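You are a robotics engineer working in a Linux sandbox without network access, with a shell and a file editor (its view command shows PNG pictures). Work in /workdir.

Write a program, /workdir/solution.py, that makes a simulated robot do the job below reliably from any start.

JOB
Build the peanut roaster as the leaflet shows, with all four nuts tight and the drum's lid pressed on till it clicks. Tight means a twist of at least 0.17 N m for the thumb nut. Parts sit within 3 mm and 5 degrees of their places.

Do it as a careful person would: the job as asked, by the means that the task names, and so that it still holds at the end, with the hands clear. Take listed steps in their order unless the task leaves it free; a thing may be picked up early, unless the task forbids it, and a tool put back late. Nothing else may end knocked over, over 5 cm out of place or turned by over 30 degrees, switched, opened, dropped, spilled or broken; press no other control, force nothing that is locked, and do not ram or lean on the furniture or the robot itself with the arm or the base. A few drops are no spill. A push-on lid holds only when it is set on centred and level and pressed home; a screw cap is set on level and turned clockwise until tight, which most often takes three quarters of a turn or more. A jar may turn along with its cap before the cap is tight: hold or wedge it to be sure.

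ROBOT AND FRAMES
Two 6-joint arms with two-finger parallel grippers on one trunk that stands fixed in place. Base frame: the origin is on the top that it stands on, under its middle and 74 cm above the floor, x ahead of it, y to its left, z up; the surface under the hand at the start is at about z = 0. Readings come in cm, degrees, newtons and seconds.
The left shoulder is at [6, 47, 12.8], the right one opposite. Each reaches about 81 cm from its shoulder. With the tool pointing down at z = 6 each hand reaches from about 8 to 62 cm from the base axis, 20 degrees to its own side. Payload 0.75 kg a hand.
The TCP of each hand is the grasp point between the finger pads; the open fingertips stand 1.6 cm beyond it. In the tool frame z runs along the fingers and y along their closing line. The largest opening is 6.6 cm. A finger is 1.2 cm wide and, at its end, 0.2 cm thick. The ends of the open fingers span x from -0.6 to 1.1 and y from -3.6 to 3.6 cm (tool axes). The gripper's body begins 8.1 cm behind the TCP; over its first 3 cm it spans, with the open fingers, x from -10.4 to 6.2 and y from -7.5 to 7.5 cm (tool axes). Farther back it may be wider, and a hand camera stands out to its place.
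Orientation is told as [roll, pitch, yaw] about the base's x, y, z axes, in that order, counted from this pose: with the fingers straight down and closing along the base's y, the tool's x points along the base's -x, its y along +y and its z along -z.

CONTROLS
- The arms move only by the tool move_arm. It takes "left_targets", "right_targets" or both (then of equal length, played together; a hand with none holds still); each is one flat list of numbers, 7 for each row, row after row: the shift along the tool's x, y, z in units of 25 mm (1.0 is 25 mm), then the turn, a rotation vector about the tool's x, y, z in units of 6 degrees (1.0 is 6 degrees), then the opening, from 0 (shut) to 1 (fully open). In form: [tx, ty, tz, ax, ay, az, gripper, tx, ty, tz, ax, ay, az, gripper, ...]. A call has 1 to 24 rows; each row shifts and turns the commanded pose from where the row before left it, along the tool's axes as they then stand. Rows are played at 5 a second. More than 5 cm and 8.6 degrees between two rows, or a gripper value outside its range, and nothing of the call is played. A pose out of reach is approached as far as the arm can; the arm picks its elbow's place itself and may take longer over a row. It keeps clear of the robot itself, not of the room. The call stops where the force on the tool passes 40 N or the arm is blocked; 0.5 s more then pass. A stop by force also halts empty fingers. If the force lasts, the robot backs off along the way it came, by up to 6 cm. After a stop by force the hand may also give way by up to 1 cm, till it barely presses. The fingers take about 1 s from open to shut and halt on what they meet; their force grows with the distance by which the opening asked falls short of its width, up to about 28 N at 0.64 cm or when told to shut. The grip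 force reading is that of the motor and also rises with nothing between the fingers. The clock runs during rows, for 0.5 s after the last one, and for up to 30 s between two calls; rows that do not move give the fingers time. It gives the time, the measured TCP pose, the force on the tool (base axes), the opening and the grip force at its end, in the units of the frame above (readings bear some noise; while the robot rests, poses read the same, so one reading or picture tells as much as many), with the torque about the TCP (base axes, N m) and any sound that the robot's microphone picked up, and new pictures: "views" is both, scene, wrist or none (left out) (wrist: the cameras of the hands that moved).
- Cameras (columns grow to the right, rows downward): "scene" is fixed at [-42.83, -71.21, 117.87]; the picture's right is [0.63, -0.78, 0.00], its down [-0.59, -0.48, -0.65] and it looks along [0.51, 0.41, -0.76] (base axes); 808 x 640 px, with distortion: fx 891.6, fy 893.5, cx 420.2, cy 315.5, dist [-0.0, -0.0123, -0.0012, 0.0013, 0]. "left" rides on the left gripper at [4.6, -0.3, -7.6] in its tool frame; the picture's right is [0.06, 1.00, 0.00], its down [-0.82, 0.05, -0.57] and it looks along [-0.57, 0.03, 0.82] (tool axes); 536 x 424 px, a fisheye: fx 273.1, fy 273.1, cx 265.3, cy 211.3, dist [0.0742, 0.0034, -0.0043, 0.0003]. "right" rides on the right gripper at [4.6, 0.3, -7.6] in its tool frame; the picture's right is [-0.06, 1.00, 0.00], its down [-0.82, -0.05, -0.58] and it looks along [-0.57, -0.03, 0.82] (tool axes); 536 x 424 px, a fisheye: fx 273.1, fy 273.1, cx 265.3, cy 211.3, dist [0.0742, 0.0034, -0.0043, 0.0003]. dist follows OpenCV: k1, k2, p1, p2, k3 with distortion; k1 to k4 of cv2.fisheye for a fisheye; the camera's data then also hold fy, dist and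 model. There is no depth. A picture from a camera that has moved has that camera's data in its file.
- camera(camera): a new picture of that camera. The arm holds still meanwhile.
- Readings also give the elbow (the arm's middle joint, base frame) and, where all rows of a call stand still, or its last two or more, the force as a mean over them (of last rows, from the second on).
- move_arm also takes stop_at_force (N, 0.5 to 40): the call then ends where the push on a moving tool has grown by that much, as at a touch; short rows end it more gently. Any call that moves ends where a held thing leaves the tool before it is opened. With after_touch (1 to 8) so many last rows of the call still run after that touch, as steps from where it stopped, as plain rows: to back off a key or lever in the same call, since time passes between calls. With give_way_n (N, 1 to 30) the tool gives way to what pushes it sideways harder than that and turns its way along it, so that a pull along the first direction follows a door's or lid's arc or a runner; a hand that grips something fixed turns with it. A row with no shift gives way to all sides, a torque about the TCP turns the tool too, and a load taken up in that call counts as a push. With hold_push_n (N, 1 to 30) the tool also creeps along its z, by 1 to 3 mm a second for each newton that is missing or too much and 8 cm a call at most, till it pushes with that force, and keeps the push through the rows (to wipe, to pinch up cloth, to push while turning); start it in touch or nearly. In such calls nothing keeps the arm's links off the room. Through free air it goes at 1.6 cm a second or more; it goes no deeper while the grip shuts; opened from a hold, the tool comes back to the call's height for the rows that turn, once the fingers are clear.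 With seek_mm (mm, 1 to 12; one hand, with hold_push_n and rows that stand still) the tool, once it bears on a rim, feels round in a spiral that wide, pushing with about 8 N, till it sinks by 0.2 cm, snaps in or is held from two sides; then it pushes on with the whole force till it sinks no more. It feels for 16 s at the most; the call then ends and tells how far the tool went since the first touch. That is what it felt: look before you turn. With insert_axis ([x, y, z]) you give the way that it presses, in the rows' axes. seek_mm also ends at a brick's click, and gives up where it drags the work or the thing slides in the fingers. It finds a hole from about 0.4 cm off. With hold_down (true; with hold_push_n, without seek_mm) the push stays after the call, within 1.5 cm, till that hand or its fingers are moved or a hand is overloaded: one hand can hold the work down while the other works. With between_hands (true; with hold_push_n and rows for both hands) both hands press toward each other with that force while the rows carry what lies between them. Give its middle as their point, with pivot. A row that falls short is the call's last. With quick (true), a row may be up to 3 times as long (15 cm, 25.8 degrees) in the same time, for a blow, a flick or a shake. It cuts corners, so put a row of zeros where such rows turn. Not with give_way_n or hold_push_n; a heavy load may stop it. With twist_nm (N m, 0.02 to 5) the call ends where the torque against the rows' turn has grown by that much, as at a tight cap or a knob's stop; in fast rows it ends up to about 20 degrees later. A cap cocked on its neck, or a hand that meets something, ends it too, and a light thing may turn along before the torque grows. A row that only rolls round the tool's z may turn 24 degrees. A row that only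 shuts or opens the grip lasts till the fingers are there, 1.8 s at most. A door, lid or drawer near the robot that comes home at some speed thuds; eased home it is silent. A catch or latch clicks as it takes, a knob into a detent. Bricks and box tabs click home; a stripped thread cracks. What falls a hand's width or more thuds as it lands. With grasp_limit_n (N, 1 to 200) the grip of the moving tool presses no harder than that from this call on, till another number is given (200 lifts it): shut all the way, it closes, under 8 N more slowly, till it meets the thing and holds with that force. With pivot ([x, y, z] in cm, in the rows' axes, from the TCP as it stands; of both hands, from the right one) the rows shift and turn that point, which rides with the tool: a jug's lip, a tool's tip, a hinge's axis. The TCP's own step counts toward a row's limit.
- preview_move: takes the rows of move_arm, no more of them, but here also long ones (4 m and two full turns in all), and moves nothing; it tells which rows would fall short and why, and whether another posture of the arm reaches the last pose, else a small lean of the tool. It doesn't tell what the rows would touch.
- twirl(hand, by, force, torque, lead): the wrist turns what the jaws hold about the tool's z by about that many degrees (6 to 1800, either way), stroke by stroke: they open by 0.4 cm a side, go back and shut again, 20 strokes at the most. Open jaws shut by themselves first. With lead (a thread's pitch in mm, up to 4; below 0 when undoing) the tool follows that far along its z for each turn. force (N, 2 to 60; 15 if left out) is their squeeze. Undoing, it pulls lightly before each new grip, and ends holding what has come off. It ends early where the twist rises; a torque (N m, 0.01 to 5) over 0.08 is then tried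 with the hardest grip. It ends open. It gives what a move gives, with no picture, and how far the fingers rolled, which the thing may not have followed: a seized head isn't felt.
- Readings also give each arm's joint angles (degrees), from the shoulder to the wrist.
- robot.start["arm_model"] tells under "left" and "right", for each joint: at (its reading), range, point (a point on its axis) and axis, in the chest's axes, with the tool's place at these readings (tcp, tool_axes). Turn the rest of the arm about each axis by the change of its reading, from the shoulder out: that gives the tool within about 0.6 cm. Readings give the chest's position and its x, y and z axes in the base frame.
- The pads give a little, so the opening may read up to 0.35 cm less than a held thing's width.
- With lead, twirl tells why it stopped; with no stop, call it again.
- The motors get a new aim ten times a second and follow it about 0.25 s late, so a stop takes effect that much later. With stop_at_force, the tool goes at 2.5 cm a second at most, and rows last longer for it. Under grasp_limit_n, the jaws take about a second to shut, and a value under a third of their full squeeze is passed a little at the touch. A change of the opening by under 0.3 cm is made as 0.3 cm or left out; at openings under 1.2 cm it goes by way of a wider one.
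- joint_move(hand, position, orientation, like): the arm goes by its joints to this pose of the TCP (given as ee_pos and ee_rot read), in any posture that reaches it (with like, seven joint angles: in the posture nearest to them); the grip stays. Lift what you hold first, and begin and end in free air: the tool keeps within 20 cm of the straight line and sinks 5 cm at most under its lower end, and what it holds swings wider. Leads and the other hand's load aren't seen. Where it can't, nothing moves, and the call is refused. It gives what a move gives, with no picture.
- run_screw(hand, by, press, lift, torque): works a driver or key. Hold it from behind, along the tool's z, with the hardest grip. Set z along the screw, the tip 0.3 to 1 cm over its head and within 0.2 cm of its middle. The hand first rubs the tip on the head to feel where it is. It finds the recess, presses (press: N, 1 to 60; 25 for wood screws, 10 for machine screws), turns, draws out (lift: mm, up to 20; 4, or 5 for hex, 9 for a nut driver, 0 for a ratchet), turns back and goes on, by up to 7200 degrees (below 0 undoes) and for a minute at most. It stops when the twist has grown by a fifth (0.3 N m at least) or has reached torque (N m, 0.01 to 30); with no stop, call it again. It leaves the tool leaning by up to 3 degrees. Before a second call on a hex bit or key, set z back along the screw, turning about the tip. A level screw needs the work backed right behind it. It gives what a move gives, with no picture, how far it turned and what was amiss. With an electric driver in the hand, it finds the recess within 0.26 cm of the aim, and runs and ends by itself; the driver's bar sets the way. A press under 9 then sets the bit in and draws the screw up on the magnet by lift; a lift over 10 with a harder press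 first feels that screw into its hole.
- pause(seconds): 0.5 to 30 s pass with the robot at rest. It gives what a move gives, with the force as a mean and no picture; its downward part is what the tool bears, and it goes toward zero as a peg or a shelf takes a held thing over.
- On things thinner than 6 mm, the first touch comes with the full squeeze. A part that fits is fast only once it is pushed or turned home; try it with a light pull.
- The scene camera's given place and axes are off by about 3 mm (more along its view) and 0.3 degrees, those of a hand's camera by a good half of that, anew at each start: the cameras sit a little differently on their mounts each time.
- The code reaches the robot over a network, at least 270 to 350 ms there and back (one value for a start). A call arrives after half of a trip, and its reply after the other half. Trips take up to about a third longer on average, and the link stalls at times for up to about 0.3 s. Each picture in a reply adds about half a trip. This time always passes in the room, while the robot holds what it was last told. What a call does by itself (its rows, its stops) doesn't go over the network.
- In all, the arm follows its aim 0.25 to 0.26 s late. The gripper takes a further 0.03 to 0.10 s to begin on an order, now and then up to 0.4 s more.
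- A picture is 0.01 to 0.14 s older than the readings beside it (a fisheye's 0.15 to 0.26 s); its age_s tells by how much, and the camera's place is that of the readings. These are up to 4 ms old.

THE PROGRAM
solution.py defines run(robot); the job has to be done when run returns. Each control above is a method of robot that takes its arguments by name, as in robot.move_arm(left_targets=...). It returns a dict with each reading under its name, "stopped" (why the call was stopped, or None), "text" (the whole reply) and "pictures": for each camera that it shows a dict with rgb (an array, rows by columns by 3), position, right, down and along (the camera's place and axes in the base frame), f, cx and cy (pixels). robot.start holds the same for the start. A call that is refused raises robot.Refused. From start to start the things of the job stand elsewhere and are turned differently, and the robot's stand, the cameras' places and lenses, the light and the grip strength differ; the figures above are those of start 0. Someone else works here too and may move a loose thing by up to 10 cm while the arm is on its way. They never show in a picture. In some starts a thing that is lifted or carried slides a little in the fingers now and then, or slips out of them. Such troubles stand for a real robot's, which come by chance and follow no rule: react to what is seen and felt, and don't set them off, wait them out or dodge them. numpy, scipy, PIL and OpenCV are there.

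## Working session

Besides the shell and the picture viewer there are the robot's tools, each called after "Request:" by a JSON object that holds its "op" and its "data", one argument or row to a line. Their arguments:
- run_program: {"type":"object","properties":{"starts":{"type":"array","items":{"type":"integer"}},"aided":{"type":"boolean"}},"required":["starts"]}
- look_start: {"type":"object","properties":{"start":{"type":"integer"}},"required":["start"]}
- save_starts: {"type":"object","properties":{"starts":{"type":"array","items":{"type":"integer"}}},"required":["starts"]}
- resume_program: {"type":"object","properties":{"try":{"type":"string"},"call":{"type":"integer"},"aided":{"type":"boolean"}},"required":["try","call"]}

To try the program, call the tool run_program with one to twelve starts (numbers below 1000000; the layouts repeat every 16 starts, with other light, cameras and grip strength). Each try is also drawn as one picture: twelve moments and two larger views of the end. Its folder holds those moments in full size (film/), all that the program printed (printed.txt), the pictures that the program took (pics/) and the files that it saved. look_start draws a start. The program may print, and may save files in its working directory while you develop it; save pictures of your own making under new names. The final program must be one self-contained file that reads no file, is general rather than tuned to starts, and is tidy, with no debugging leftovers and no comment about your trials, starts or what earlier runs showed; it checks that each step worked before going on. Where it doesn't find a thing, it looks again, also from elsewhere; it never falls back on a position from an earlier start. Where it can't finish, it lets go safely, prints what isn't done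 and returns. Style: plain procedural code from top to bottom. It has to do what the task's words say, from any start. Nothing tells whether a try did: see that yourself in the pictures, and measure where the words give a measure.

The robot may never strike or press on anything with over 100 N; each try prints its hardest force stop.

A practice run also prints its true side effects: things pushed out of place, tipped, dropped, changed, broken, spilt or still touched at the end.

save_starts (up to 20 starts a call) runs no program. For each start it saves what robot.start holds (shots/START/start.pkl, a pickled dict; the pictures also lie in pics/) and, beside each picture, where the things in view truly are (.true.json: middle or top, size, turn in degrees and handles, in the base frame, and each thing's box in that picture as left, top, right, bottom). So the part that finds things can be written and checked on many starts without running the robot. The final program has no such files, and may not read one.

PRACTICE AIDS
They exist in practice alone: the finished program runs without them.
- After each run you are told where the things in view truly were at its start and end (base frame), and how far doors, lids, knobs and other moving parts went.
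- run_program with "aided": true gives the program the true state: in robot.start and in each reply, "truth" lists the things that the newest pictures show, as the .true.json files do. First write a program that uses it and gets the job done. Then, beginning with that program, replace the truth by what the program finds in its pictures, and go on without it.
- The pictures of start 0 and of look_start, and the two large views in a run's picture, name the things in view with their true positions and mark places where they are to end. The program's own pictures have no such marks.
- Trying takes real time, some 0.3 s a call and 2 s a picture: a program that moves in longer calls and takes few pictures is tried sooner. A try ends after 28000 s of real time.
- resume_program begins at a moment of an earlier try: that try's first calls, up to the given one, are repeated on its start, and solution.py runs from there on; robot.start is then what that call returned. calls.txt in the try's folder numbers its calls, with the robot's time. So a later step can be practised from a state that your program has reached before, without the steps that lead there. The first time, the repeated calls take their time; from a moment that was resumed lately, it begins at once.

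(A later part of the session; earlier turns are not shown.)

```bash
cd /workdir && cat src/i_act.py
```

```text
# ---------------------------------------------------------------- the survey

SURVEY = np.array([[10, -15, 105, -20, 115, -15], [15, -15, 110, -25, 90, -60], [5, 25, 65, -20, 100, -85],
                   [25, -15, 110, -35, 65, -145], [35, 0, 95, 15, 105, 20], [50, 15, 75, -15, 60, -125],
                   [60, 15, 75, -10, 105, -30], [75, 10, 75, 0, 95, 75], [25, 30, 60, 35, 110, 70],
                   [25, 5, 100, 45, 60, 140], [55, -10, 95, 30, 65, 120]], float)
SURVEY_ORDER = {"left": (10, 9, 8, 7, 6, 5, 4, 0, 1, 2, 3, 0), "right": (0, 1, 2, 3, 0, 4, 5, 6, 7, 8, 9, 10)}


def survey():
    """Look over the table with both hands, calibrate them and find everything."""
    views = []
    drive({hand: [PARK * SIGNS[hand]] for hand in HANDS})
    for numbers in zip(*(SURVEY_ORDER[hand] for hand in HANDS)):
        drive({hand: [SURVEY[number] * SIGNS[hand]] for hand, number in zip(HANDS, numbers)})
        views += [look(hand) for hand in HANDS]
    drive({hand: [PARK * SIGNS[hand]] for hand in HANDS})
    scene = look(None)
    things = WORLD["things"]
    things.append({"kind": "base", "pose": calibrate(views, scene), "seat": np.eye(4)})
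    views.append(scene)
    WORLD["edge"] = find_table_edge(views)
    WORLD["wall"] = WORLD["edge"] + 2.5
    things.append(find_leaflet(views, things))
    things += [find_board("rack", -1, views, things), find_board("cradle", 1, views, things)]
    things += find_racked_panels(things[2], views, things)
    for kind, count in COUNTS.items():
        tried = {}
        for _ in range(count - len(loose_parts(kind))):
            found = find_part(kind, views, known_but(), False, tried) or find_part(kind, views, known_but(), True, tried)
            things.append(found or {"kind": kind, "pose": np.eye(4), "lost": "anywhere"})


# ---------------------------------------------------------------- carrying


def base():
    return WORLD["things"][0]


def carried_along():
    """Bring the poses of held parts up to date."""
    for hand, arm in ARMS.items():
        if arm["held"]:
            arm["held"]["part"]["pose"] = tool_now(hand) @ arm["held"]["grip"]


def mark_lost(part):
    """Note that the part has to be looked for near its last pose."""
    part.pop("seat", None)
    part["lost"] = "near"


def check_grip(hand):
    """Raise Trouble where the part has left the fingers."""
    held = ARMS[hand]["held"]
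    carried_along()
    if held and (width_now(hand) < held["shut"] - max(0.12, 0.3 * held["shut"]) or "left the tool" in str(ROBOT["reply"]["stopped"])):
        ARMS[hand]["held"] = None
        mark_lost(held["part"])
        raise Trouble("the %s slipped out" % held["part"]["kind"])


def make_way(hand, goals):
    """Send the other arm off where it stands near this one at any of these joint readings."""
    other = other_hand(hand)
    bodies = arm_bodies(other, read_joints(other))
    if min(clearance(arm_bodies(hand, q), bodies, 4) for q in goals) < 4:
        travel(other, PARK * SIGNS[other])


def back_off(hand, corners):
    """Go back a little along a way on which the arm has met something, and keep farther off from now on."""
    WORLD["bumps"] += 1
    WORLD["wall"] -= 1.0 * (hand == "left" and "upper arm" in ROBOT["reply"]["stopped"])
    steps = [corners[0]] + short_rows(hand, corners[0], corners[1:], 2.0)
    reached = np.abs(np.array(steps) - read_joints(hand)).max(axis=1).argmin()
    move(hand, steps[max(reached - 4, 0):max(reached, 1)][::-1], 2.0, learnt=False)


def travel(hand, goal):
    """Take the arm by a free way to the joint readings goal."""
    if ARMS[hand]["astray"]:
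        regain_aim(hand)
    try:
        corners = route(hand, goal)
    except Trouble:
        other = other_hand(hand)
        if ARMS[other]["held"] or np.abs(read_joints(other) - PARK * SIGNS[other]).max() < 5:
            raise
        move(other, route(other, PARK * SIGNS[other]), learnt=False)
        corners = route(hand, goal)
    ARMS[hand]["lag"], start = np.zeros(6), read_joints(hand)
    arrived = move(hand, corners)
    check_grip(hand)
    if not arrived:
        reason = ROBOT["reply"]["stopped"]
        if reason:
            back_off(hand, [start] + corners)
        raise Trouble("the %s arm did not arrive: %s" % (hand, reason or "out of reach"))
    learn_lag(hand, 0.6)


def rise(hand, height, stride=2.0):
    """Lift the hand, straight up as far as it can."""
    move(hand, [lifted(hand, read_joints(hand), share * height) for share in (0.25, 0.5, 0.75, 1)], stride, learnt=False)
    check_grip(hand)


def withdraw(hand, way):
    """Take the open fingers off a part in this direction, and lift them."""
    if way[2] < 0.99:
        move(hand, line(hand, tool_now(hand), shift(*3 * way) @ tool_now(hand)), 1.5, learnt=False)
    rise(hand, LIFT + 1)


def look_at_part(hand, part, doubt, reach):
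    """Measure a part from the hand's camera; tells whether it is still about where it was."""
    kind, view, known = part["kind"], look(hand), known_but(part)
    shape, colour = SHAPES[kind], evidence(view, COLOURS[kind], known)
    blockers = blockers_near(known, part["pose"][:3, 3], shape["radius"] + 4)
    starts = [part["pose"], slide_jointly([view], [colour], shape, part["pose"], reach, [0], blockers)[1]]
    fit = best_fit([view], shape, starts, doubt, blockers, prior=part["pose"])
    merit = fit["score"] + 0.3 * colour_fit([view], [colour], shape, fit["pose"])
    note("look", kind, "merit", merit, fit["score"], "moved", pose_step(inv(part["pose"]) @ fit["pose"]))
    if merit > 0.5:
        part["pose"] = fit["pose"]
    return merit > 0.5


def grasp_miss(hand, part, grasp):
    return pose_step(inv(part["pose"] @ grasp["frame"]) @ tool_now(hand))


def reach_for(hand, part, grasp, back):
    """Bring the open fingers round the part, coming from this shift away; tells whether the part is still there."""
    for attempt in range(4):
        tool = part["pose"] @ grasp["frame"]
        start = shift(*(back * (1 if attempt == 0 else 0.6))) @ tool
        move(hand, [joints_to(hand, shift(*back * 0.5) @ start)] * (attempt == 0) + [joints_to(hand, start)], 1.2)
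        if attempt == 0:
            learn_lag(hand, 0.6)
        arrived = move(hand, line(hand, start, tool), 1.0)
        if not look_at_part(hand, part, [0.25, 0.25, 0.1, 1.5, 1.5, 3], 0.4):
            return False
        miss = grasp_miss(hand, part, grasp)
        note("reach", part["kind"], miss, ROBOT["reply"][hand + "_ft_force"])
        if not arrived or np.all(np.abs(miss[:3]) < [0.22, 0.3, 0.22]):
            break
        learn_lag(hand, 0.6)
    return norm(miss[:3]) < 0.7


def press_down(hand, tool, depth, force):
    """Lower the hand in small steps, from this pose and by so much at the most, till it bears with this force; gives the pose asked last."""
    free = ROBOT["reply"][hand + "_ft_force"][2]
    for _ in range(round(depth / 0.15)):
        tool = shift(z=-0.15) @ tool
        move(hand, [joints_to(hand, tool)], 0.5)
        note("  press", tool_now(hand)[2, 3] - tool[2, 3], ROBOT["reply"][hand + "_ft_force"][2] - free)
        if ROBOT["reply"][hand + "_ft_force"][2] > free + force:
            break
    return tool


def close_on(hand, part, grasp):
    """Shut the fingers on the part and check that they have it."""
    set_fingers(hand, 0)
    note("shut", part["kind"], width_now(hand), ROBOT["reply"][hand + "_finger_force"])
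    if not -0.45 < width_now(hand) - grasp["width"] < 0.4 or width_now(hand) < 0.04:
        set_fingers(hand, grasp["width"] + 1.5)
        return False
    grip = inv(tool_now(hand)) @ part["pose"]
    miss = pose_step(grip @ grasp["frame"])
    grip = step_pose(miss * [1, 0, 1, 0, 1, 0]) @ inv(grasp["frame"])
    ARMS[hand]["held"] = dict(grasp, part=part, grip=grip, shut=width_now(hand), failures=0, origin=part["pose"])
    return True


def go_above(hand, tool):
    """Take the open hand to where its camera looks down on this pose of the tool."""
    low, obstacles = joints_to(hand, tool), surroundings()
    ARMS[hand]["opening"] = OPEN
    heights = [lifted(hand, low, height) for height in (4.5, 7, 10, 13)]
    above = max(heights, key=lambda q: clearance(arm_bodies(hand, q), obstacles, 1))
    make_way(hand, [low, above])
    travel(hand, above)


def take(part, plan):
    """Shut the hand on a part by the planned grasp; tells whether it was there."""
    hand, grasp = plan["hand"], plan["grasp"]
    go_above(hand, shift(*2 * plan["way in"]) @ part["pose"] @ grasp["frame"])
    if not look_at_part(hand, part, [0.5, 0.5, 0.12, 3, 3, 5], 0.8):
        return False
    ARMS[hand]["opening"] = plan["opening"]
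    if reach_for(hand, part, grasp, 3 * plan["way in"]):
        if grasp["shallow"] and part["kind"] in PANELS:
            press_down(hand, part["pose"] @ grasp["frame"], 0.6, 5)
        if close_on(hand, part, grasp):
            return True
    withdraw(hand, plan["way in"])
    return False


def pick(part, plan):
    """Take a loose part and lift it."""
    part.setdefault("misses", []).append(part["pose"] @ plan["grasp"]["frame"])
    if not take(part, plan):
        mark_lost(part)
        raise Trouble("the %s was not where it had been seen" % part["kind"])
    part.update(misses=[], doubts=0)
    rise(plan["hand"], LIFT + 1)


def let_go(plan):
    carried_along()
    ARMS[plan["hand"]]["held"] = None
    set_fingers(plan["hand"], plan["release"])
    withdraw(plan["hand"], plan["way out"])


def check_slide(hand, grip):
    """Raise Trouble where the part has left this grip by so much that its way has to be planned anew."""
    held = ARMS[hand]["held"]
    change = pose_step(held["grip"] @ inv(grip))
    if norm(change[:3]) > 0.9 or norm(change[3:]) > 9:
        raise Trouble("the %s has slid in the fingers" % held["part"]["kind"])


def put_down(part, plan):
    """Set a held part down for a while."""
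    hand, grip = plan["hand"], ARMS[plan["hand"]]["held"]["grip"]
    above = joints_to(hand, shift(z=LIFT) @ tool_for(hand, plan["target"]))
    make_way(hand, [above, joints_to(hand, tool_for(hand, plan["target"]))])
    travel(hand, above)
    measure_held(hand, [look(hand)])
    check_slide(hand, grip)
    tool = tool_for(hand, plan["target"])
    move(hand, line(hand, shift(z=LIFT) @ tool, shift(z=-0.25) @ tool), 1.0)
    check_grip(hand)
    let_go(plan)
    part["pose"] = plan["target"]
    if plan["target"][2, 2] < 0.999:
        mark_lost(part)


def set_aside(hand):
    """Put down a part that cannot go on as it is held."""
    held = ARMS[hand]["held"]
    part = held["part"]
    turns = [pose(turn=DOWN) @ spin(y=lean) @ held["grip"] for lean in (0, -30, 30)]
    stops = [stop for place in free_spots(part, 3) for turn in turns for stop in stops_at(part, place, turn)]
    stops += [held["origin"]] * int(held["origin"][2, 3] < 9)
    for height in (0, 0.5, 1.0) if stops else ():
        plan = plan_direct(part, picks_of(part, None), [shift(z=height) @ stop for stop in stops], False)
        if plan["cost"] < np.inf:
            put_down(part, plan)
            mark_lost(part)
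            return
    raise Trouble("there is no place to put the %s down" % part["kind"])


def drag(part):
    """Draw a part that cannot be taken into the open, with the shut fingers pressed on it."""
    hand, tool, aside = plan_drag(part)
    go_above(hand, shift(z=2) @ tool)
    tool = inv(part["pose"]) @ tool
    there = look_at_part(hand, part, [0.5, 0.5, 0.12, 3, 3, 5], 0.8)
    mark_lost(part)
    if there:
        over, near = (shift(z=height) @ part["pose"] @ tool for height in (3, 0.45))
        set_fingers(hand, 0)
        move(hand, [joints_to(hand, over)], 1.2)
        move(hand, line(hand, over, near), 0.8)
        pressed = press_down(hand, near, 1.35, 6)
        move(hand, line(hand, pressed, shift(*aside) @ pressed), 0.5)
        rise(hand, LIFT + 1)
        part["pose"] = shift(*aside) @ part["pose"]


def hand_over(part, plan):
    """Pass a held part to the other hand."""
    giver, taker, grasp = plan["hand"], other_hand(plan["hand"]), plan["taken"]
    goal = joints_to(giver, tool_for(giver, plan["meeting"]))
    make_way(giver, [goal])
    travel(giver, goal)
    grip = ARMS[giver]["held"]["grip"]
    measure_held(giver, [look(giver)])
    check_slide(giver, grip)
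    ARMS[taker]["opening"] = OPEN
    travel(taker, joints_to(taker, part["pose"] @ grasp["frame"] @ shift(z=-6)))
    check_grip(giver)
    given, back = ARMS[giver]["held"], -3 * (part["pose"] @ grasp["frame"])[:3, 2]
    taken = look_at_part(taker, part, [0.5, 0.5, 0.5, 3, 3, 3], 0.8)
    if taken:
        ARMS[taker]["opening"] = min(grasp["width"] + 2, OPEN)
        taken = reach_for(taker, part, grasp, back) and close_on(taker, part, grasp)
    leaver = giver if taken else taker
    if taken:
        ARMS[giver]["held"] = None
        set_fingers(giver, given["width"] + 1.5)
    move(leaver, line(leaver, tool_now(leaver), tool_now(leaver) @ shift(z=-5)), 1.5, learnt=False)
    check_grip(other_hand(leaver))
    if not taken:
        raise Trouble("the %s hand could not take the %s" % (taker, part["kind"]))


# ---------------------------------------------------------------- looking for lost parts


def watch_poses(hand, centre, elevations, distances):
    """Tool poses from which the hand's camera looks at the centre."""
    cameras = []
    for azimuth in range(0, 360, 20):
        for elevation in elevations:
            for distance in distances:
                facing = shift(*centre) @ spin(z=azimuth) @ spin(y=-elevation) @ shift(x=distance) @ spin(y=-90) @ spin(z=90)
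                cameras += [facing @ spin(z=roll) @ spin(x=-14) for roll in range(0, 360, 45)]
    return np.array(cameras) @ inv(ARMS[hand]["mount"])


def visit(hand, q):
    """Take a free hand to these joint readings; tells whether it got there."""
    try:
        make_way(hand, [q])
        travel(hand, q)
    except Trouble:
        return False
    return True


def views_round(centre, elevations, distances):
    """Look at a place from three sides."""
    views, obstacles, hand = [], surroundings(), min(HANDS, key=lambda hand: norm(SHOULDERS[hand] - centre))
    ARMS[hand]["opening"] = OPEN
    tools = watch_poses(hand, centre, elevations, distances)
    joints, sights = joints_to(hand, tools), unit(centre - (tools @ ARMS[hand]["mount"])[:, :3, 3])
    costs = strain(hand, tools) + sights[:, 2]
    for _ in range(3):
        _, at = cheapest(costs + np.abs(joints - read_joints(hand)).max(axis=1) / 150,
                         lambda number: 0 if clearance(arm_bodies(hand, joints[number]), obstacles, 4) >= 4 else np.inf)
        if at:
            views += [look(hand)] if visit(hand, joints[at]) else []
            costs = costs + 3 * np.exp(-(norm(sights - sights[at], axis=1) / 0.6) ** 2)
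    return views


def views_all_over():
    """Go through the poses of the survey again, as far as they are free."""
    views = []
    for hand in HANDS:
        ARMS[hand]["opening"] = OPEN
        views += [look(hand) for q in SURVEY * SIGNS[hand] if clearance(arm_bodies(hand, q), surroundings(), 2) >= 2 and visit(hand, q)]
        visit(hand, PARK * SIGNS[hand])
    return views


def seek(part):
    """Look for a lost part: near its last place or, once that has failed, all over the table."""
    kind, views, found = part["kind"], [], None
    centre = middle_of(part) * [1, 1, 0] + 2 * UP
    if part["lost"] == "anywhere":
        found = best_find(kind, views_all_over())
        centre = middle_of(found) if found else None
    for elevations, distances in (((50, 65, 80), (25, 30)), ((40, 55, 70), (22, 27, 34))) if centre is not None else ():
        views += views_round(centre, elevations, distances)
        found = best_find(kind, views) or found
        if found and is_sure(found, kind) and norm(middle_of(found) - centre) < 12:
            break
        centre = middle_of(found) if found else centre + [0.5, 0.5, 1]
    note("FOUND", kind, *((found["merit"], found["pose"][:3, 3], "tilt", angle_between(found["pose"][:3, 2], UP), truth_miss(found)) if found else ("nothing",)))
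    part.update({"pose": found["pose"], "lost": None} if found else {"lost": "anywhere"})


def best_find(kind, views):
    """The likeliest part of this kind that the views and the scene camera show besides the known ones, or None."""
    views = views + [look(None)]
    found = [find_part(kind, views, known_but(), False, {})]
    if not found[0] or not is_sure(found[0], kind):
        found.append(find_part(kind, views, known_but(), True, {}))
    return max(filter(None, found), key=lambda fit: fit["merit"], default=None)


def find_lost(kind):
    """Look for the lost parts of a kind; all over the table only when no other is at hand."""
    for where in ("near", "anywhere"):
        for part in WORLD["things"]:
            if part["kind"] == kind and part.get("lost") == where and (where == "near" or not loose_parts(kind)):
                seek(part)
    if not loose_parts(kind):
        raise Trouble("no %s is to be seen" % kind)


# ---------------------------------------------------------------- measuring at the roaster

ON_TABLE = [1, 1, 0.003, 0.01, 0.01, 3]


def mounted():
    return [thing for thing in WORLD["things"] if "seat" in thing and not holder_of(thing)]


def post_watcher(holder, part, frame, ways):
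    """Put the free hand where its camera sees the part at this pose and stays clear of the holder at the joint readings ways."""
    hand, shape = other_hand(holder), SHAPES[part["kind"]]
    points = apply(frame, shape["skin"][::max(1, len(shape["skin"]) // 60)])
    points = np.vstack([points, points - ENTRY[part["kind"]] * 0.3 * UP - UP * HOVER])
    centre, tool = points.mean(axis=0), true_tool(ARMS[holder]["errors"], holder, ways[0])
    ARMS[hand]["opening"] = OPEN
    tools = np.vstack([watch_poses(hand, centre, (25, 40, 55), (19, 24, 30)), [tool_now(hand)]])
    joints, eyes = joints_to(hand, tools), (tools @ ARMS[hand]["mount"])[:, :3, 3]
    sight = unit(centre - eyes)
    costs = 0.3 * strain(hand, tools) + norm(centre - eyes, axis=1) / 10 - 1.0 * np.minimum(np.abs(sight @ tool[:3, int(part["kind"] != "nut")]), 0.7)
    costs += np.minimum(np.abs(joints - joints[-1]).max(axis=1) / 60, 0.5) + np.abs(joints - joints[-1]).max(axis=1) / 300
    near, arm = surroundings(), [each for q in ways + [read_joints(holder)] for each in arm_bodies(holder, q)]
    hiding = finger_frames(tool, ARMS[holder]["held"]["width"]) + [(PALM, tool)] + blockers_near(mounted(), centre, 10)

    def hindrance(number):
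        view = {"camera": tools[number] @ ARMS[hand]["mount"], "robot": finger_frames(tools[number], OPEN), **ARMS[hand]["optics"]}
        shown = np.mean(in_picture(view, pixels_of(view, points), 25) & unhidden(view, points, hiding))
        bodies = arm_bodies(hand, joints[number])
        return 4 * (1 - shown) if shown > 0.1 and clearance(bodies, near, 2.5) >= 2.5 and clearance(bodies, arm, 3) >= 3 else np.inf

    for _ in range(3):
        _, at = cheapest(costs, hindrance, slack=0.9)
        if not at:
            break
        try:
            if at[0] < len(tools) - 1:
                travel(hand, joints[at])
            return True
        except Trouble:
            costs[np.abs(joints - joints[at]).max(axis=1) < 25] = np.inf
    return False


def roaster_shape():
    """The base and all that is fixed on it."""
    return joined([(SHAPES[thing["kind"]], thing["seat"]) for thing in mounted() if thing["kind"] not in ("drum", "lid")])


def place_roaster(frame):
    for thing in mounted():
        thing["pose"] = frame @ thing["seat"]


def look_for_roaster(views, blockers):
    """Search a wider space for the roaster, with the scene camera too; gives its likeliest pose."""
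    whole, before, views = roaster_shape(), base()["pose"], [look(None)] + views
    found = sorted((slide_jointly(views[:1], [None], whole, before @ spin(z=yaw), 11, [0], blockers) for yaw in range(-45, 46, 3)), key=lambda found: -found[0])
    starts = [slide_jointly(views, [None] * len(views), whole, frame, 1.2, [0], blockers)[1] for _, frame in found[:4]]
    return best_fit(views, whole, starts, ON_TABLE, blockers)["pose"]


def register(views, blockers):
    """Find the roaster in the views, and set their cameras right by it; tells whether it has been moved."""
    whole, before = roaster_shape(), base()["pose"]
    blockers = blockers + [(SHAPES[thing["kind"]], thing["pose"]) for thing in mounted() if thing["kind"] in ("drum", "lid")]
    starts = [before, slide_jointly(views, [None] * len(views), whole, before, 1.2, [0], blockers)[1]]
    fit = best_fit(views, whole, starts[int(norm(starts[0] - starts[1]) < 0.2):], ON_TABLE, blockers, spreads=(4, 3, 2, 1.5))
    note("base", fit["score"], pose_step(inv(before) @ fit["pose"])[[0, 1, 5]])
    if fit["score"] < 0.45:
        wide = fit_shape(views, whole, look_for_roaster(views, blockers), ON_TABLE, blockers, (4, 3, 2, 1.5))
        note("WIDE", wide["score"], pose_step(inv(before) @ wide["pose"])[[0, 1, 5]])
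        fit = wide if wide["score"] > fit["score"] + 0.04 else fit
    place_roaster(fit["pose"])
    for view in views:
        own = fit_shape([view], whole, fit["pose"], [0.15, 0.15, 0.15, 0.25, 0.25, 0.25], blockers, (3, 2, 1.5, 1, 1, 1))
        note("  cam", view["hand"], own["score"], round(own["length"]), pose_step(inv(fit["pose"]) @ own["pose"]))
        view["camera"] = fit["pose"] @ inv(own["pose"]) @ view["camera"]
    change = pose_step(inv(before) @ fit["pose"])
    return norm(change[:2]) > 2 or abs(change[5]) > 8


def measure_held(hand, views, doubtful=True):
    """Find how the part lies in the fingers; if doubtful, it may also have swung far or be upside down."""
    held, tool = ARMS[hand]["held"], tool_now(hand)
    part, expected, tip = held["part"], tool @ held["grip"], tool @ shift(0.35, 0, 1)
    shape, blockers = SHAPES[part["kind"]], blockers_near(known_but(part), expected[:3, 3], 12)
    maps = [evidence(view, COLOURS[part["kind"]], known_but(part)) for view in views]

    def fit_from(starts, prior):
        return best_fit(views, shape, starts, [0.6, 0.2, 0.6, 1, 10, 1], blockers, axes=tool[:3, :3], prior=prior)

    def swung(angles, reach):
        frames = [tip @ spin(y=angle) @ inv(tip) @ expected for angle in angles]
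        slid = [slide_jointly(views, maps, shape, frame, reach, np.linspace(-reach, reach, 5), blockers) for frame in frames]
        return [frame for _, frame in sorted(slid, key=lambda found: -found[0])[:2]]

    steady, slid = fit_from([expected], expected), fit_from(swung((0, -5, 5, -10, 10, -18, 18, -30, 30), 0.65), expected)
    fit = slid if slid["score"] > steady["score"] + 0.03 else steady
    others = [fit_from([start], start) for start in swung(range(-96, 97, 6), 1.3)] if doubtful and fit["score"] < 0.42 else []
    if doubtful and part["kind"] in FLIPS and not (part["kind"] == "lid" and held["final"]):
        others.append(fit_from([fit["pose"] @ FLIPS[part["kind"]]], fit["pose"] @ FLIPS[part["kind"]]))
    note("held", part["kind"], fit["score"], round(fit["length"]), "grip change", pose_step(inv(tip) @ fit["pose"] @ inv(expected) @ tip), np.array([o["score"] for o in others]))
    fit = max([dict(fit, score=fit["score"] + 0.07)] + others, key=lambda fit: fit["score"])
    held["grip"], part["pose"] = inv(tool) @ fit["pose"], fit["pose"]


def refit(views, thing, doubt=(0.2, 0.2, 0.2, 2, 2, 2), start=None):
    """Measure a thing on the roaster anew."""
    blockers = blockers_near(known_but(thing), thing["pose"][:3, 3], 12)
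    return fit_shape(views, SHAPES[thing["kind"]], thing["pose"] if start is None else start, doubt, blockers, (2, 2, 1.5, 1, 1, 1))


def seat_now(kind, seat, views):
    """Where a part of this kind is to go, by the thing that takes it."""
    wanted = base()["pose"] @ seat
    hosts = [thing for thing in mounted() if thing["kind"] == HOSTS.get(kind, "base")]
    hosts = hosts if kind == "drum" else sorted(hosts, key=lambda thing: norm(thing["pose"][:3, 3] - wanted[:3, 3]))[:1]
    frames = [refit(views, host)["pose"] @ inv(host.get("meant", np.eye(4))) @ seat for host in hosts]
    if kind == "drum":
        ends = [apply(frame, apply(inv(seat) @ host["meant"], [0, 0, 1.33])) for frame, host in zip(frames, hosts)]
        return pose(np.mean(ends, axis=0), wanted[:3, :3]) @ spin(z=wrap(heading(ends[0] - ends[1]) - heading(wanted[:3, 0]), 180))
    return frames[0] if kind == "lid" else pose(frames[0][:3, 3]) @ spin(z=heading(frames[0][:3, 0]))


HOVER = 1.0
HOSTS = {"bar": "pan", "bearing": "bridge", "drum": "bearing", "lid": "drum"}


def nearest_target(kind, seat, frame):
    """The pose in the seat that takes the least turn from this one."""
    if kind in ROUND:
        swing = np.cross(frame[:3, 2], seat[:3, 2])
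        return pose(seat[:3, 3], spin(*np.degrees(np.arcsin(norm(swing))) * unit(swing))[:3, :3] @ frame[:3, :3])
    return max(targets_for(kind, seat), key=lambda target: np.trace(target[:3, :3].T @ frame[:3, :3]))


def miss_from(target, frame):
    """How a pose lies from the target: along it, across it and above it, and turned about these directions."""
    level = pose(target[:3, 3]) @ spin(z=heading(target[:3, 0]))
    return pose_step(inv(level) @ frame @ inv(target) @ level)


def observe(hand, seat, watched, doubtful=False):
    """Look at the held part and its seat; gives the pose that the part is to have."""
    part = ARMS[hand]["held"]["part"]
    carried_along()
    views = [look(each) for each in (hand, other_hand(hand))[:1 + watched]]
    if register(views, [(SHAPES[part["kind"]], part["pose"])]):
        raise Trouble("the roaster has been moved")
    measure_held(hand, views, doubtful)
    target = nearest_target(part["kind"], seat_now(part["kind"], seat, views), part["pose"])
    note("  off", miss_from(target, part["pose"]))
    return target
```

```bash
cd /workdir && cat src/k_build.py
```

```text
# ---------------------------------------------------------------- the nuts

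NUT_UP, NUT_DOWN, PITCH = 7.6, 6.98, 0.1
NUT_OPEN, NUT_LIGHT = 3.3, 2.0
TIGHT = 0.3
ROLL = np.array([0, 0, 0, 0, 0, 1.0])


def work_wrist(hand, steps):
    """Send the hand through pairs of a change of its joint aims and an opening; raises Trouble at a stop."""
    arm, rows = ARMS[hand], []
    for change, opening in steps:
        rows += [*np.round(pose_step(inv(tool_at(hand, arm["aim"])) @ tool_at(hand, arm["aim"] + change)) / ROW_UNITS, 7), opening / OPEN]
        arm.update(aim=arm["aim"] + change, opening=opening)
    if call("move_arm", views="none", **{hand + "_targets": [float(number) for number in rows]})["stopped"]:
        lose_aim(hand)
        raise Trouble("the %s hand was stopped at a nut" % hand)


def twist_now(hand):
    """The torque against a clockwise turn, in N m."""
    return ROBOT["reply"][hand + "_ft_torque"][2]


def turning_grasp(nut):
    """The hand and the tool pose that can best turn the nut, with the fingers closing across the bridge."""
    over = pose(nut["pose"][:3, 3] + 2.2 * UP) @ spin(z=heading(base()["pose"][:3, 0]))
    choices = [(hand, over @ spin(z=yaw) @ pose(turn=DOWN) @ shift(x=-0.2)) for hand in HANDS for yaw in (90, -90)]

    def effort(choice):
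        tools = np.array([choice[1] @ spin(z=side * 45) for side in (-1, 1)])
        return strain(choice[0], tools).sum()

    return min(choices, key=effort)


def centre_on(hand, nut, height):
    """Look at the nut between the open fingers, and lean the wrist till the pads face its middle."""
    for _ in range(4):
        nut["pose"] = shift(z=height - nut["pose"][2, 3]) @ nut["pose"]
        if not look_at_part(hand, nut, [0.3, 0.3, 0.02, 1, 1, 1], 0.5):
            raise Trouble("the nut is not between the fingers")
        tool, turn = tool_now(hand), np.zeros(6)
        target = pose(nut["pose"][:3, 3] + 2.0 * UP - 0.25 * tool[:3, 0], tool[:3, :3])
        miss = miss_from(target, tool)[:3]
        state(hand, nut, "c")
        if norm(miss) > 1.2 or angle_between(tool[:3, 2], -UP) > 6:
            raise Trouble("the hand has strayed from the nut")
        miss[2] *= abs(miss[2]) > 0.15
        if norm(miss) < 0.13:
            return
        turn[[1, 3, 4]] = np.linalg.solve(joint_effects(hand, target, np.eye(4))[:3, [1, 3, 4]], -0.8 * miss)
        work_wrist(hand, [(turn / 2, NUT_OPEN)] * 2)


def light_stroke(hand):
    """Turn the nut a quarter with a light grip; gives the wrist's roll and the twist at the end."""
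    work_wrist(hand, [(-22.5 * ROLL, NUT_OPEN)] * 2 + [(0, NUT_LIGHT)] + [(22.5 * ROLL, NUT_LIGHT)] * 4)
    return 45, twist_now(hand)


def firm_stroke(hand):
    """Turn the nut in small steps with the hardest grip, no farther than till it is tight; gives the wrist's roll and the highest twist."""
    work_wrist(hand, [(-20 * ROLL, NUT_OPEN)] * 2 + [(0, 0)])
    if width_now(hand) < 1.8:
        raise Trouble("the fingers missed the nut")
    roll, twists = -40, [0]
    while roll < (30 if twists[-1] < 0.15 else 44) and twists[-1] < TIGHT:
        step = 15 if twists[-1] < 0.1 else 7 if twists[-1] < 0.2 else 4
        work_wrist(hand, [(step * ROLL, 0)])
        roll, twists = roll + step, twists + [twist_now(hand)]
    note("  firm", roll, np.array(twists), width_now(hand), ROBOT["heard"])
    return roll, max(twists)


def screw_down(hand, nut, height):
    """Run the nut down from this height and draw it tight; tells whether two firm strokes in a row have found it so."""
    roll, twist, tight = 0, 0, 0
    for stroke in range(48):
        firm = height < NUT_DOWN + 0.9 * PITCH or twist > 0.15
        work_wrist(hand, [(0, NUT_OPEN)] * 2 + [(-roll / 3 * ROLL, NUT_OPEN)] * 3)
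        if firm or stroke % 3 == 0:
            centre_on(hand, nut, height)
        roll, twist = firm_stroke(hand) if firm else light_stroke(hand)
        height, tight = max(height - PITCH / 4, NUT_DOWN), tight + 1 if firm and twist > 0.25 else 0
        if tight == 2:
            return True
    return False


def state(hand, nut, tag):
    r = ROBOT["reply"]
    note(tag, apply(inv(tool_now(hand)), nut["pose"][:3, 3])[:2], tool_now(hand)[2, 3] - 1.5, "lead", (ARMS[hand]["aim"] - read_joints(hand))[5], "Tz", r[hand + "_ft_torque"][2], "w", width_now(hand), r[hand + "_finger_force"],
         [(t["foot_top_z"][0], t["yaw"]) for t in r.get("truth") or [] if "nut" in t["name"] and norm(t["centre"] - nut["pose"][:3, 3]) < 3], [(t["centre"][:2], t["yaw"]) for t in r.get("truth") or [] if "base" in t["name"]], [l for l in r["text"].split("\n") if "heard" in l])


def measure_nut(nut):
    """Find how high the nut sits on its stud."""
    views = [look(hand) for hand in HANDS]
    nut.pop("seat", None)
    register(views, [(SHAPES["nut"], nut["pose"])])
    starts = [base()["pose"] @ shift(*nut["meant"][:2, 3], height) for height in (NUT_DOWN, 7.3, NUT_UP)]
    fit = max((refit(views, nut, (0.08, 0.08, 0.3, 1, 1, 1), start) for start in starts), key=lambda fit: fit["score"])
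    note("NUT HEIGHT", fit["pose"][2, 3], fit["score"])
    if fit["score"] < 0.25:
        mark_lost(nut)
        raise Trouble("the nut is not on its stud")
    nut.update(pose=fit["pose"], seat=inv(base()["pose"]) @ fit["pose"], height=np.clip(fit["pose"][2, 3] - 0.1, NUT_DOWN, NUT_UP))


def tighten(nut):
    """Screw a nut that sits on its stud tight, and see that it has gone down."""
    hand, tool = turning_grasp(nut)
    make_way(hand, [joints_to(hand, tool)])
    ARMS[hand]["opening"] = NUT_OPEN
    travel(hand, joints_to(hand, shift(z=4.5) @ tool))
    try:
        if not reach_for(hand, nut, {"frame": inv(nut["pose"]) @ tool}, 3 * UP):
            raise Trouble("the fingers did not get round the nut")
        tight = screw_down(hand, nut, nut.pop("height", NUT_UP))
    finally:
        set_fingers(hand, NUT_OPEN)
        rise(hand, 6)
        measure_nut(nut)
    if nut["seat"][2, 3] > NUT_UP - 0.15:
        mark_lost(nut)
        nut.update(doubts=2, height=NUT_UP)
        raise Trouble("the nut has not taken the thread")
    if not tight or nut["seat"][2, 3] > NUT_DOWN + 0.25:
        raise Trouble("the nut is not yet tight")


# ---------------------------------------------------------------- the lid

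LID_SEAT = shift(z=5.15)


def has_snapped():
    return "snap" in ROBOT["heard"] or "click" in ROBOT["heard"]


def press_lid(hand, target):
    """Press the lid on, harder and harder, while keeping it over the axle; tells whether it snapped in."""
    drift = np.zeros(2)
    for depth in np.arange(0.5, 4.6, 0.4):
        pressed = move(hand, [joints_to(hand, tool_for(hand, target @ shift(*-drift, -depth)))], 0.4)
        note("  press", depth, offset(hand, target), ROBOT["reply"][hand + "_ft_force"], ROBOT["heard"], drum_truth())
        if has_snapped() or not pressed or norm(ROBOT["reply"][hand + "_ft_force"]) > 35:
            break
        drift = np.clip(drift + 0.8 * offset(hand, target)[:2], -1, 1)
    move(hand, [joints_to(hand, tool_for(hand, shift(z=-0.2) @ target))], 0.8)
    if has_snapped():
        roll_upright(hand, 30)
    return has_snapped()


def drum_truth():
    return [t["tilt"] for t in ROBOT["reply"].get("truth") or [] if "drum" in t["name"]]


def the_drum():
    return next(thing for thing in WORLD["things"] if thing["kind"] == "drum")


def drum_upright():
    """The pose of the drum in its bearings, with the neck straight up."""
    along = unit(the_drum()["pose"][:3, 0])
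    across = unit(np.cross(UP, along))
    return pose(the_drum()["pose"][:3, 3], np.c_[along, across, np.cross(along, across)])


def drum_roll(point):
    """How far the drum is rolled where its lid is at this point."""
    _, across, up = apply(inv(drum_upright()), point)
    return np.degrees(np.arctan2(-across, up))


def fit_drum(views, shape, lid=None):
    """Find how the drum is rolled in its bearings; gives the roll."""
    drum = the_drum()
    starts = [drum["pose"] @ spin(x=roll) for roll in sorted(range(-42, 43, 6), key=abs)]
    blockers = blockers_near(known_but(drum, lid), drum["pose"][:3, 3], 12)
    drum["pose"] = best_fit(views, shape, starts, (0.2, 0.2, 0.1, 6, 0.5, 0.5), blockers)["pose"]
    return drum_roll(apply(drum["pose"], 5 * UP))


def right_drum(drum):
    """Roll the bare drum upright in its bearings, by its neck."""
    roll = drum_roll(apply(drum["pose"], 5 * UP))
    for _ in range(4):
        note("DRUM", roll, drum_truth())
        plan = plan_for(drum, targets_for("drum", drum_upright()))
        if abs(roll) < 3 or plan["cost"] == np.inf:
            break
        axle = drum_upright()
        if take(drum, plan):
            hand, start = plan["hand"], drum_roll(apply(drum["pose"], 5 * UP))
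            rolls = np.linspace(0, drum_roll(apply(plan["target"], 5 * UP)) - start, 8)
            move(hand, list(joints_to(hand, np.array([shift(z=-0.15) @ axle @ spin(x=roll) @ inv(axle) @ tool_now(hand) for roll in rolls]))), 1.0)
            let_go(plan)
        check_seated(drum, drum["meant"])
        roll = drum_roll(apply(drum["pose"], 5 * UP))
    if abs(roll) > 10:
        raise Trouble("the drum does not stand upright")


def roll_upright(hand, swing):
    """Roll the drum upright by the lid's knob, so that its axle lies against one side of the bearings.

    With its lid the drum is top-heavy, and would else roll through the bearings' play.
    """
    lid, axle = ARMS[hand]["held"]["part"], drum_upright()
    carried_along()
    tool = spin(x=-drum_roll(lid["pose"][:3, 3])) @ inv(axle) @ tool_now(hand)

    def joints_at(rolls):
        return joints_to(hand, np.array([shift(z=-0.15) @ axle @ spin(x=roll) @ tool for roll in rolls]))

    side = min((-1, 1), key=lambda side: strain(hand, axle @ spin(x=-side * swing) @ tool))
    move(hand, list(joints_at(side * np.r_[np.linspace(0, -swing, 6), np.linspace(-swing, -2, 6)])), 1.0)
    for roll in np.arange(-1, 10, 1.0):
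        carried_along()
        note("  roll", side, side * drum_roll(lid["pose"][:3, 3]), drum_truth(), ROBOT["reply"][hand + "_ft_force"])
        if side * drum_roll(lid["pose"][:3, 3]) > 1.5:
            break
        move(hand, list(joints_at([side * roll])), 1.0)


def measure_lid(lid):
    """Find how the drum is rolled and see that the lid is on its neck; gives the roll."""
    views, drum = [look(hand) for hand in HANDS], the_drum()
    lid.pop("seat", None)
    register(views, [(SHAPES["lid"], lid["pose"])])
    fit_drum(views, joined([(SHAPES["drum"], np.eye(4)), (SHAPES["lid"], LID_SEAT)]), lid)
    drum["seat"] = inv(base()["pose"]) @ drum["pose"]
    fit = refit(views, lid, (0.3, 0.3, 0.3, 3, 3, 3), drum["pose"] @ LID_SEAT)
    miss = pose_step(inv(drum["pose"] @ LID_SEAT) @ fit["pose"])
    note("LID", fit["score"], miss, drum_roll(fit["pose"][:3, 3]), drum_roll(apply(drum["pose"], 5 * UP)), drum_truth())
    if fit["score"] < 0.3 or norm(miss[:3]) > 0.4:
        mark_lost(lid)
        raise Trouble("the lid is not on the drum")
    lid.update(pose=fit["pose"], seat=inv(base()["pose"]) @ fit["pose"])
    return drum_roll(lid["pose"][:3, 3])


def settle_drum(lid):
    """See that the drum stays upright with its lid on, and else set it so."""
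    for swing in (30, 36, 42, None):
        call("pause", seconds=3)
        if abs(measure_lid(lid)) < 4:
            return
        if swing:
            plan = plan_for(lid, [nearest_target("lid", drum_upright() @ LID_SEAT, lid["pose"])], False)
            if plan["cost"] < np.inf and take(lid, plan):
                roll_upright(plan["hand"], swing)
                let_go(plan)
    print("The drum does not stay upright.")


# ---------------------------------------------------------------- the job


def check_seated(part, seat):
    """Look at a part that has been let go, and raise Trouble unless it sits in its seat."""
    kind, views = part["kind"], [look(hand) for hand in HANDS]
    part.pop("seat", None)
    register(views, [(SHAPES[kind], part["pose"])])
    part["pose"] = target = nearest_target(kind, seat_now(kind, seat, views), part["pose"])
    if kind == "drum":
        target = target @ spin(x=-drum_roll(apply(target, 5 * UP))) @ spin(x=fit_drum(views, SHAPES["drum"]))
    fit = refit(views, part, (0.3, 0.3, 0.3, 3, 3, 3))
    miss = pose_step(inv(target) @ fit["pose"])
    note("RESULT", kind, fit["score"], round(fit["length"]), miss)
    if fit["score"] < 0.3 or norm(miss[:3]) > (0.5 if kind in ("drum", "nut") else 0.25) or norm(miss[3:]) > (10 if kind == "nut" else 5):
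        mark_lost(part)
        raise Trouble("the %s does not sit right" % kind)
    on_base = inv(base()["pose"]) @ fit["pose"]
    part.update(pose=fit["pose"], seat=on_base, meant=seat if kind == "drum" else nearest_target(kind, seat, on_base))


def is_home(hand, seat, watched):
    """Whether the cameras show the held part in its seat."""
    miss = offset(hand, observe(hand, seat, watched))
    return norm(miss[:2]) < 0.4 and miss[2] < min(0.45, ENTRY[ARMS[hand]["held"]["part"]["kind"]])


def insert(part, plan, seat):
    """Set a held part into its seat and let go."""
    hand, kind = plan["hand"], part["kind"]
    aimed, watched = approach(hand, plan, seat)
    ROBOT["heard"], home = "", False
    try:
        target = feel_in(hand, seat, aimed, watched)
        if target is not None:
            home = press_lid(hand, target) if kind == "lid" else push_home(hand, target) and (kind in PANELS or is_home(hand, seat, watched))
    finally:
        if not home and ARMS[hand]["held"]:
            rise(hand, max(ENTRY[kind] + 3 - offset(hand, aimed)[2], 2))
        elif not home:
            rise(hand, LIFT + 1)
    if not home:
        raise Trouble("the %s did not go in" % kind)
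    let_go(plan)
    if kind != "lid":
        part["pose"] = target
        check_seated(part, seat)


def lies_in_seat(part, seat):
    """Whether a loose part near its seat is to be taken as sitting in it; the lid has to have been heard to snap in."""
    kind = part["kind"]
    frame = the_drum()["pose"] @ LID_SEAT if kind == "lid" else base()["pose"] @ seat
    miss = pose_step(inv(nearest_target(kind, frame, part["pose"])) @ part["pose"])
    screwed = kind == "nut" and -0.9 < miss[2] < -0.2
    miss[2] *= not screwed
    part["doubts"] = part.get("doubts", 0) + 1
    return norm(miss[:3]) < 0.4 and norm(miss[3:]) < 10 and (has_snapped() if kind == "lid" else screwed or part["doubts"] % 3 > 0)


def next_in_turn(kind, seat):
    """The loose parts to choose from: one that lies at the seat, else those on the roaster, else all of the kind."""
    find_lost(kind)
    places = [(part, apply(inv(base()["pose"]), middle_of(part))) for part in loose_parts(kind)]
    at_seat = [part for part, place in places if norm(place - apply(seat, SHAPES[kind]["middle"])) < 2.5]
    on_roaster = [part for part, place in places if np.all(np.abs(place[:2]) < [10.5, 7.5])]
    return at_seat or on_roaster or loose_parts(kind)


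def next_leg(kind, seat):
    """Take a part of this kind one leg of its way to the seat; gives the part once it sits there."""
    targets = targets_for(kind, base()["pose"] @ seat)
    part = next((arm["held"]["part"] for arm in ARMS.values() if arm["held"]), None)
    if part is None:
        parts = next_in_turn(kind, seat)
        if lies_in_seat(parts[0], seat):
            parts[0]["meant"] = seat
            if kind == "nut":
                measure_nut(parts[0])
            elif kind != "lid":
                check_seated(parts[0], seat)
            return parts[0]
        part, plan = easiest(parts, targets)
        if part is None:
            note("DRAG", kind)
            return drag(parts[0])
        note("PICK", kind, plan["hand"], part["pose"][:3, 3], plan["cost"], "final" if plan.get("final") else "handover" if "meeting" in plan else "stopover", "w", plan["grasp"]["width"])
        pick(part, plan)
    held = ARMS[holder_of(part)]["held"]
    plan = plan_for(part, targets) if part["kind"] == kind and held["failures"] < 5 else {"cost": np.inf}
    if plan["cost"] == np.inf:
        set_aside(holder_of(part))
    elif "meeting" in plan:
        hand_over(part, plan)
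    elif plan["final"]:
        insert(part, plan, seat)
        return part
    else:
        put_down(part, plan)
    return None


def mount(kind, seat):
    """Bring a part of this kind to the seat and make it fast, trying again after each mishap."""
    part, finish = None, {"nut": tighten, "drum": right_drum, "lid": settle_drum}.get(kind, lambda part: None)
    unseen = 0
    for _ in range(30):
        try:
            part = part if part and "seat" in part else next_leg(kind, seat)
            if part:
                return finish(part)
        except (Trouble, np.linalg.LinAlgError) as trouble:
            note("TROUBLE", trouble)
            dump()
            for arm in ARMS.values():
                if arm["held"]:
                    arm["held"]["failures"] += 1
            unseen += "to be seen" in str(trouble)
            if unseen > 1:
                raise
    raise Trouble("no %s could be fitted" % kind)


def plan_clearing(part):
    """A way to set a small part down in the open where the growing roaster would hinder the hand that takes it, else None."""
    kinds, seats = zip(*seats_in_order())
    turn = kinds.index(part["kind"])
    picks, cost, known = picks_of(part, part["pose"]), pick_cost(part, part["pose"]), WORLD["things"]
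    WORLD["things"] = known + [{"kind": kind, "pose": base()["pose"] @ seat} for kind, seat in zip(kinds[:turn], seats)]
    plan = {"cost": np.inf}
    if pick_cost(part, part["pose"]) > cost + 1.5:
        plan = plan_stopover(part, picks, targets_for(part["kind"], base()["pose"] @ seats[turn]))
    WORLD["things"] = known
    return plan if plan["cost"] < np.inf else None


def clear_round_base():
    """Move the small parts that lie too near the base, while it is still bare."""
    for part in known_but():
        for _ in range(2 if part["kind"] in ("nut", "bearing", "lid") else 0):
            try:
                find_lost(part["kind"])
                plan = plan_clearing(part) if not part.get("lost") and norm(middle_of(part) - base()["pose"][:3, 3]) < 24 else None
                if plan:
                    note("CLEAR", part["kind"], plan["hand"], part["pose"][:3, 3], plan["cost"], plan["target"][:3, 3])
                    pick(part, plan)
                    put_down(part, plan)
                break
            except Trouble as trouble:
                note("TROUBLE", trouble)
                clear_hands()


def clear_hands():
    """Put down what is still held and take both arms out of the way."""
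    for hand in HANDS:
        for _ in range(3):
            try:
                if ARMS[hand]["held"]:
                    set_aside(hand)
                travel(hand, PARK * SIGNS[hand])
                break
            except Trouble as trouble:
                print("While clearing the %s hand: %s." % (hand, trouble))
```

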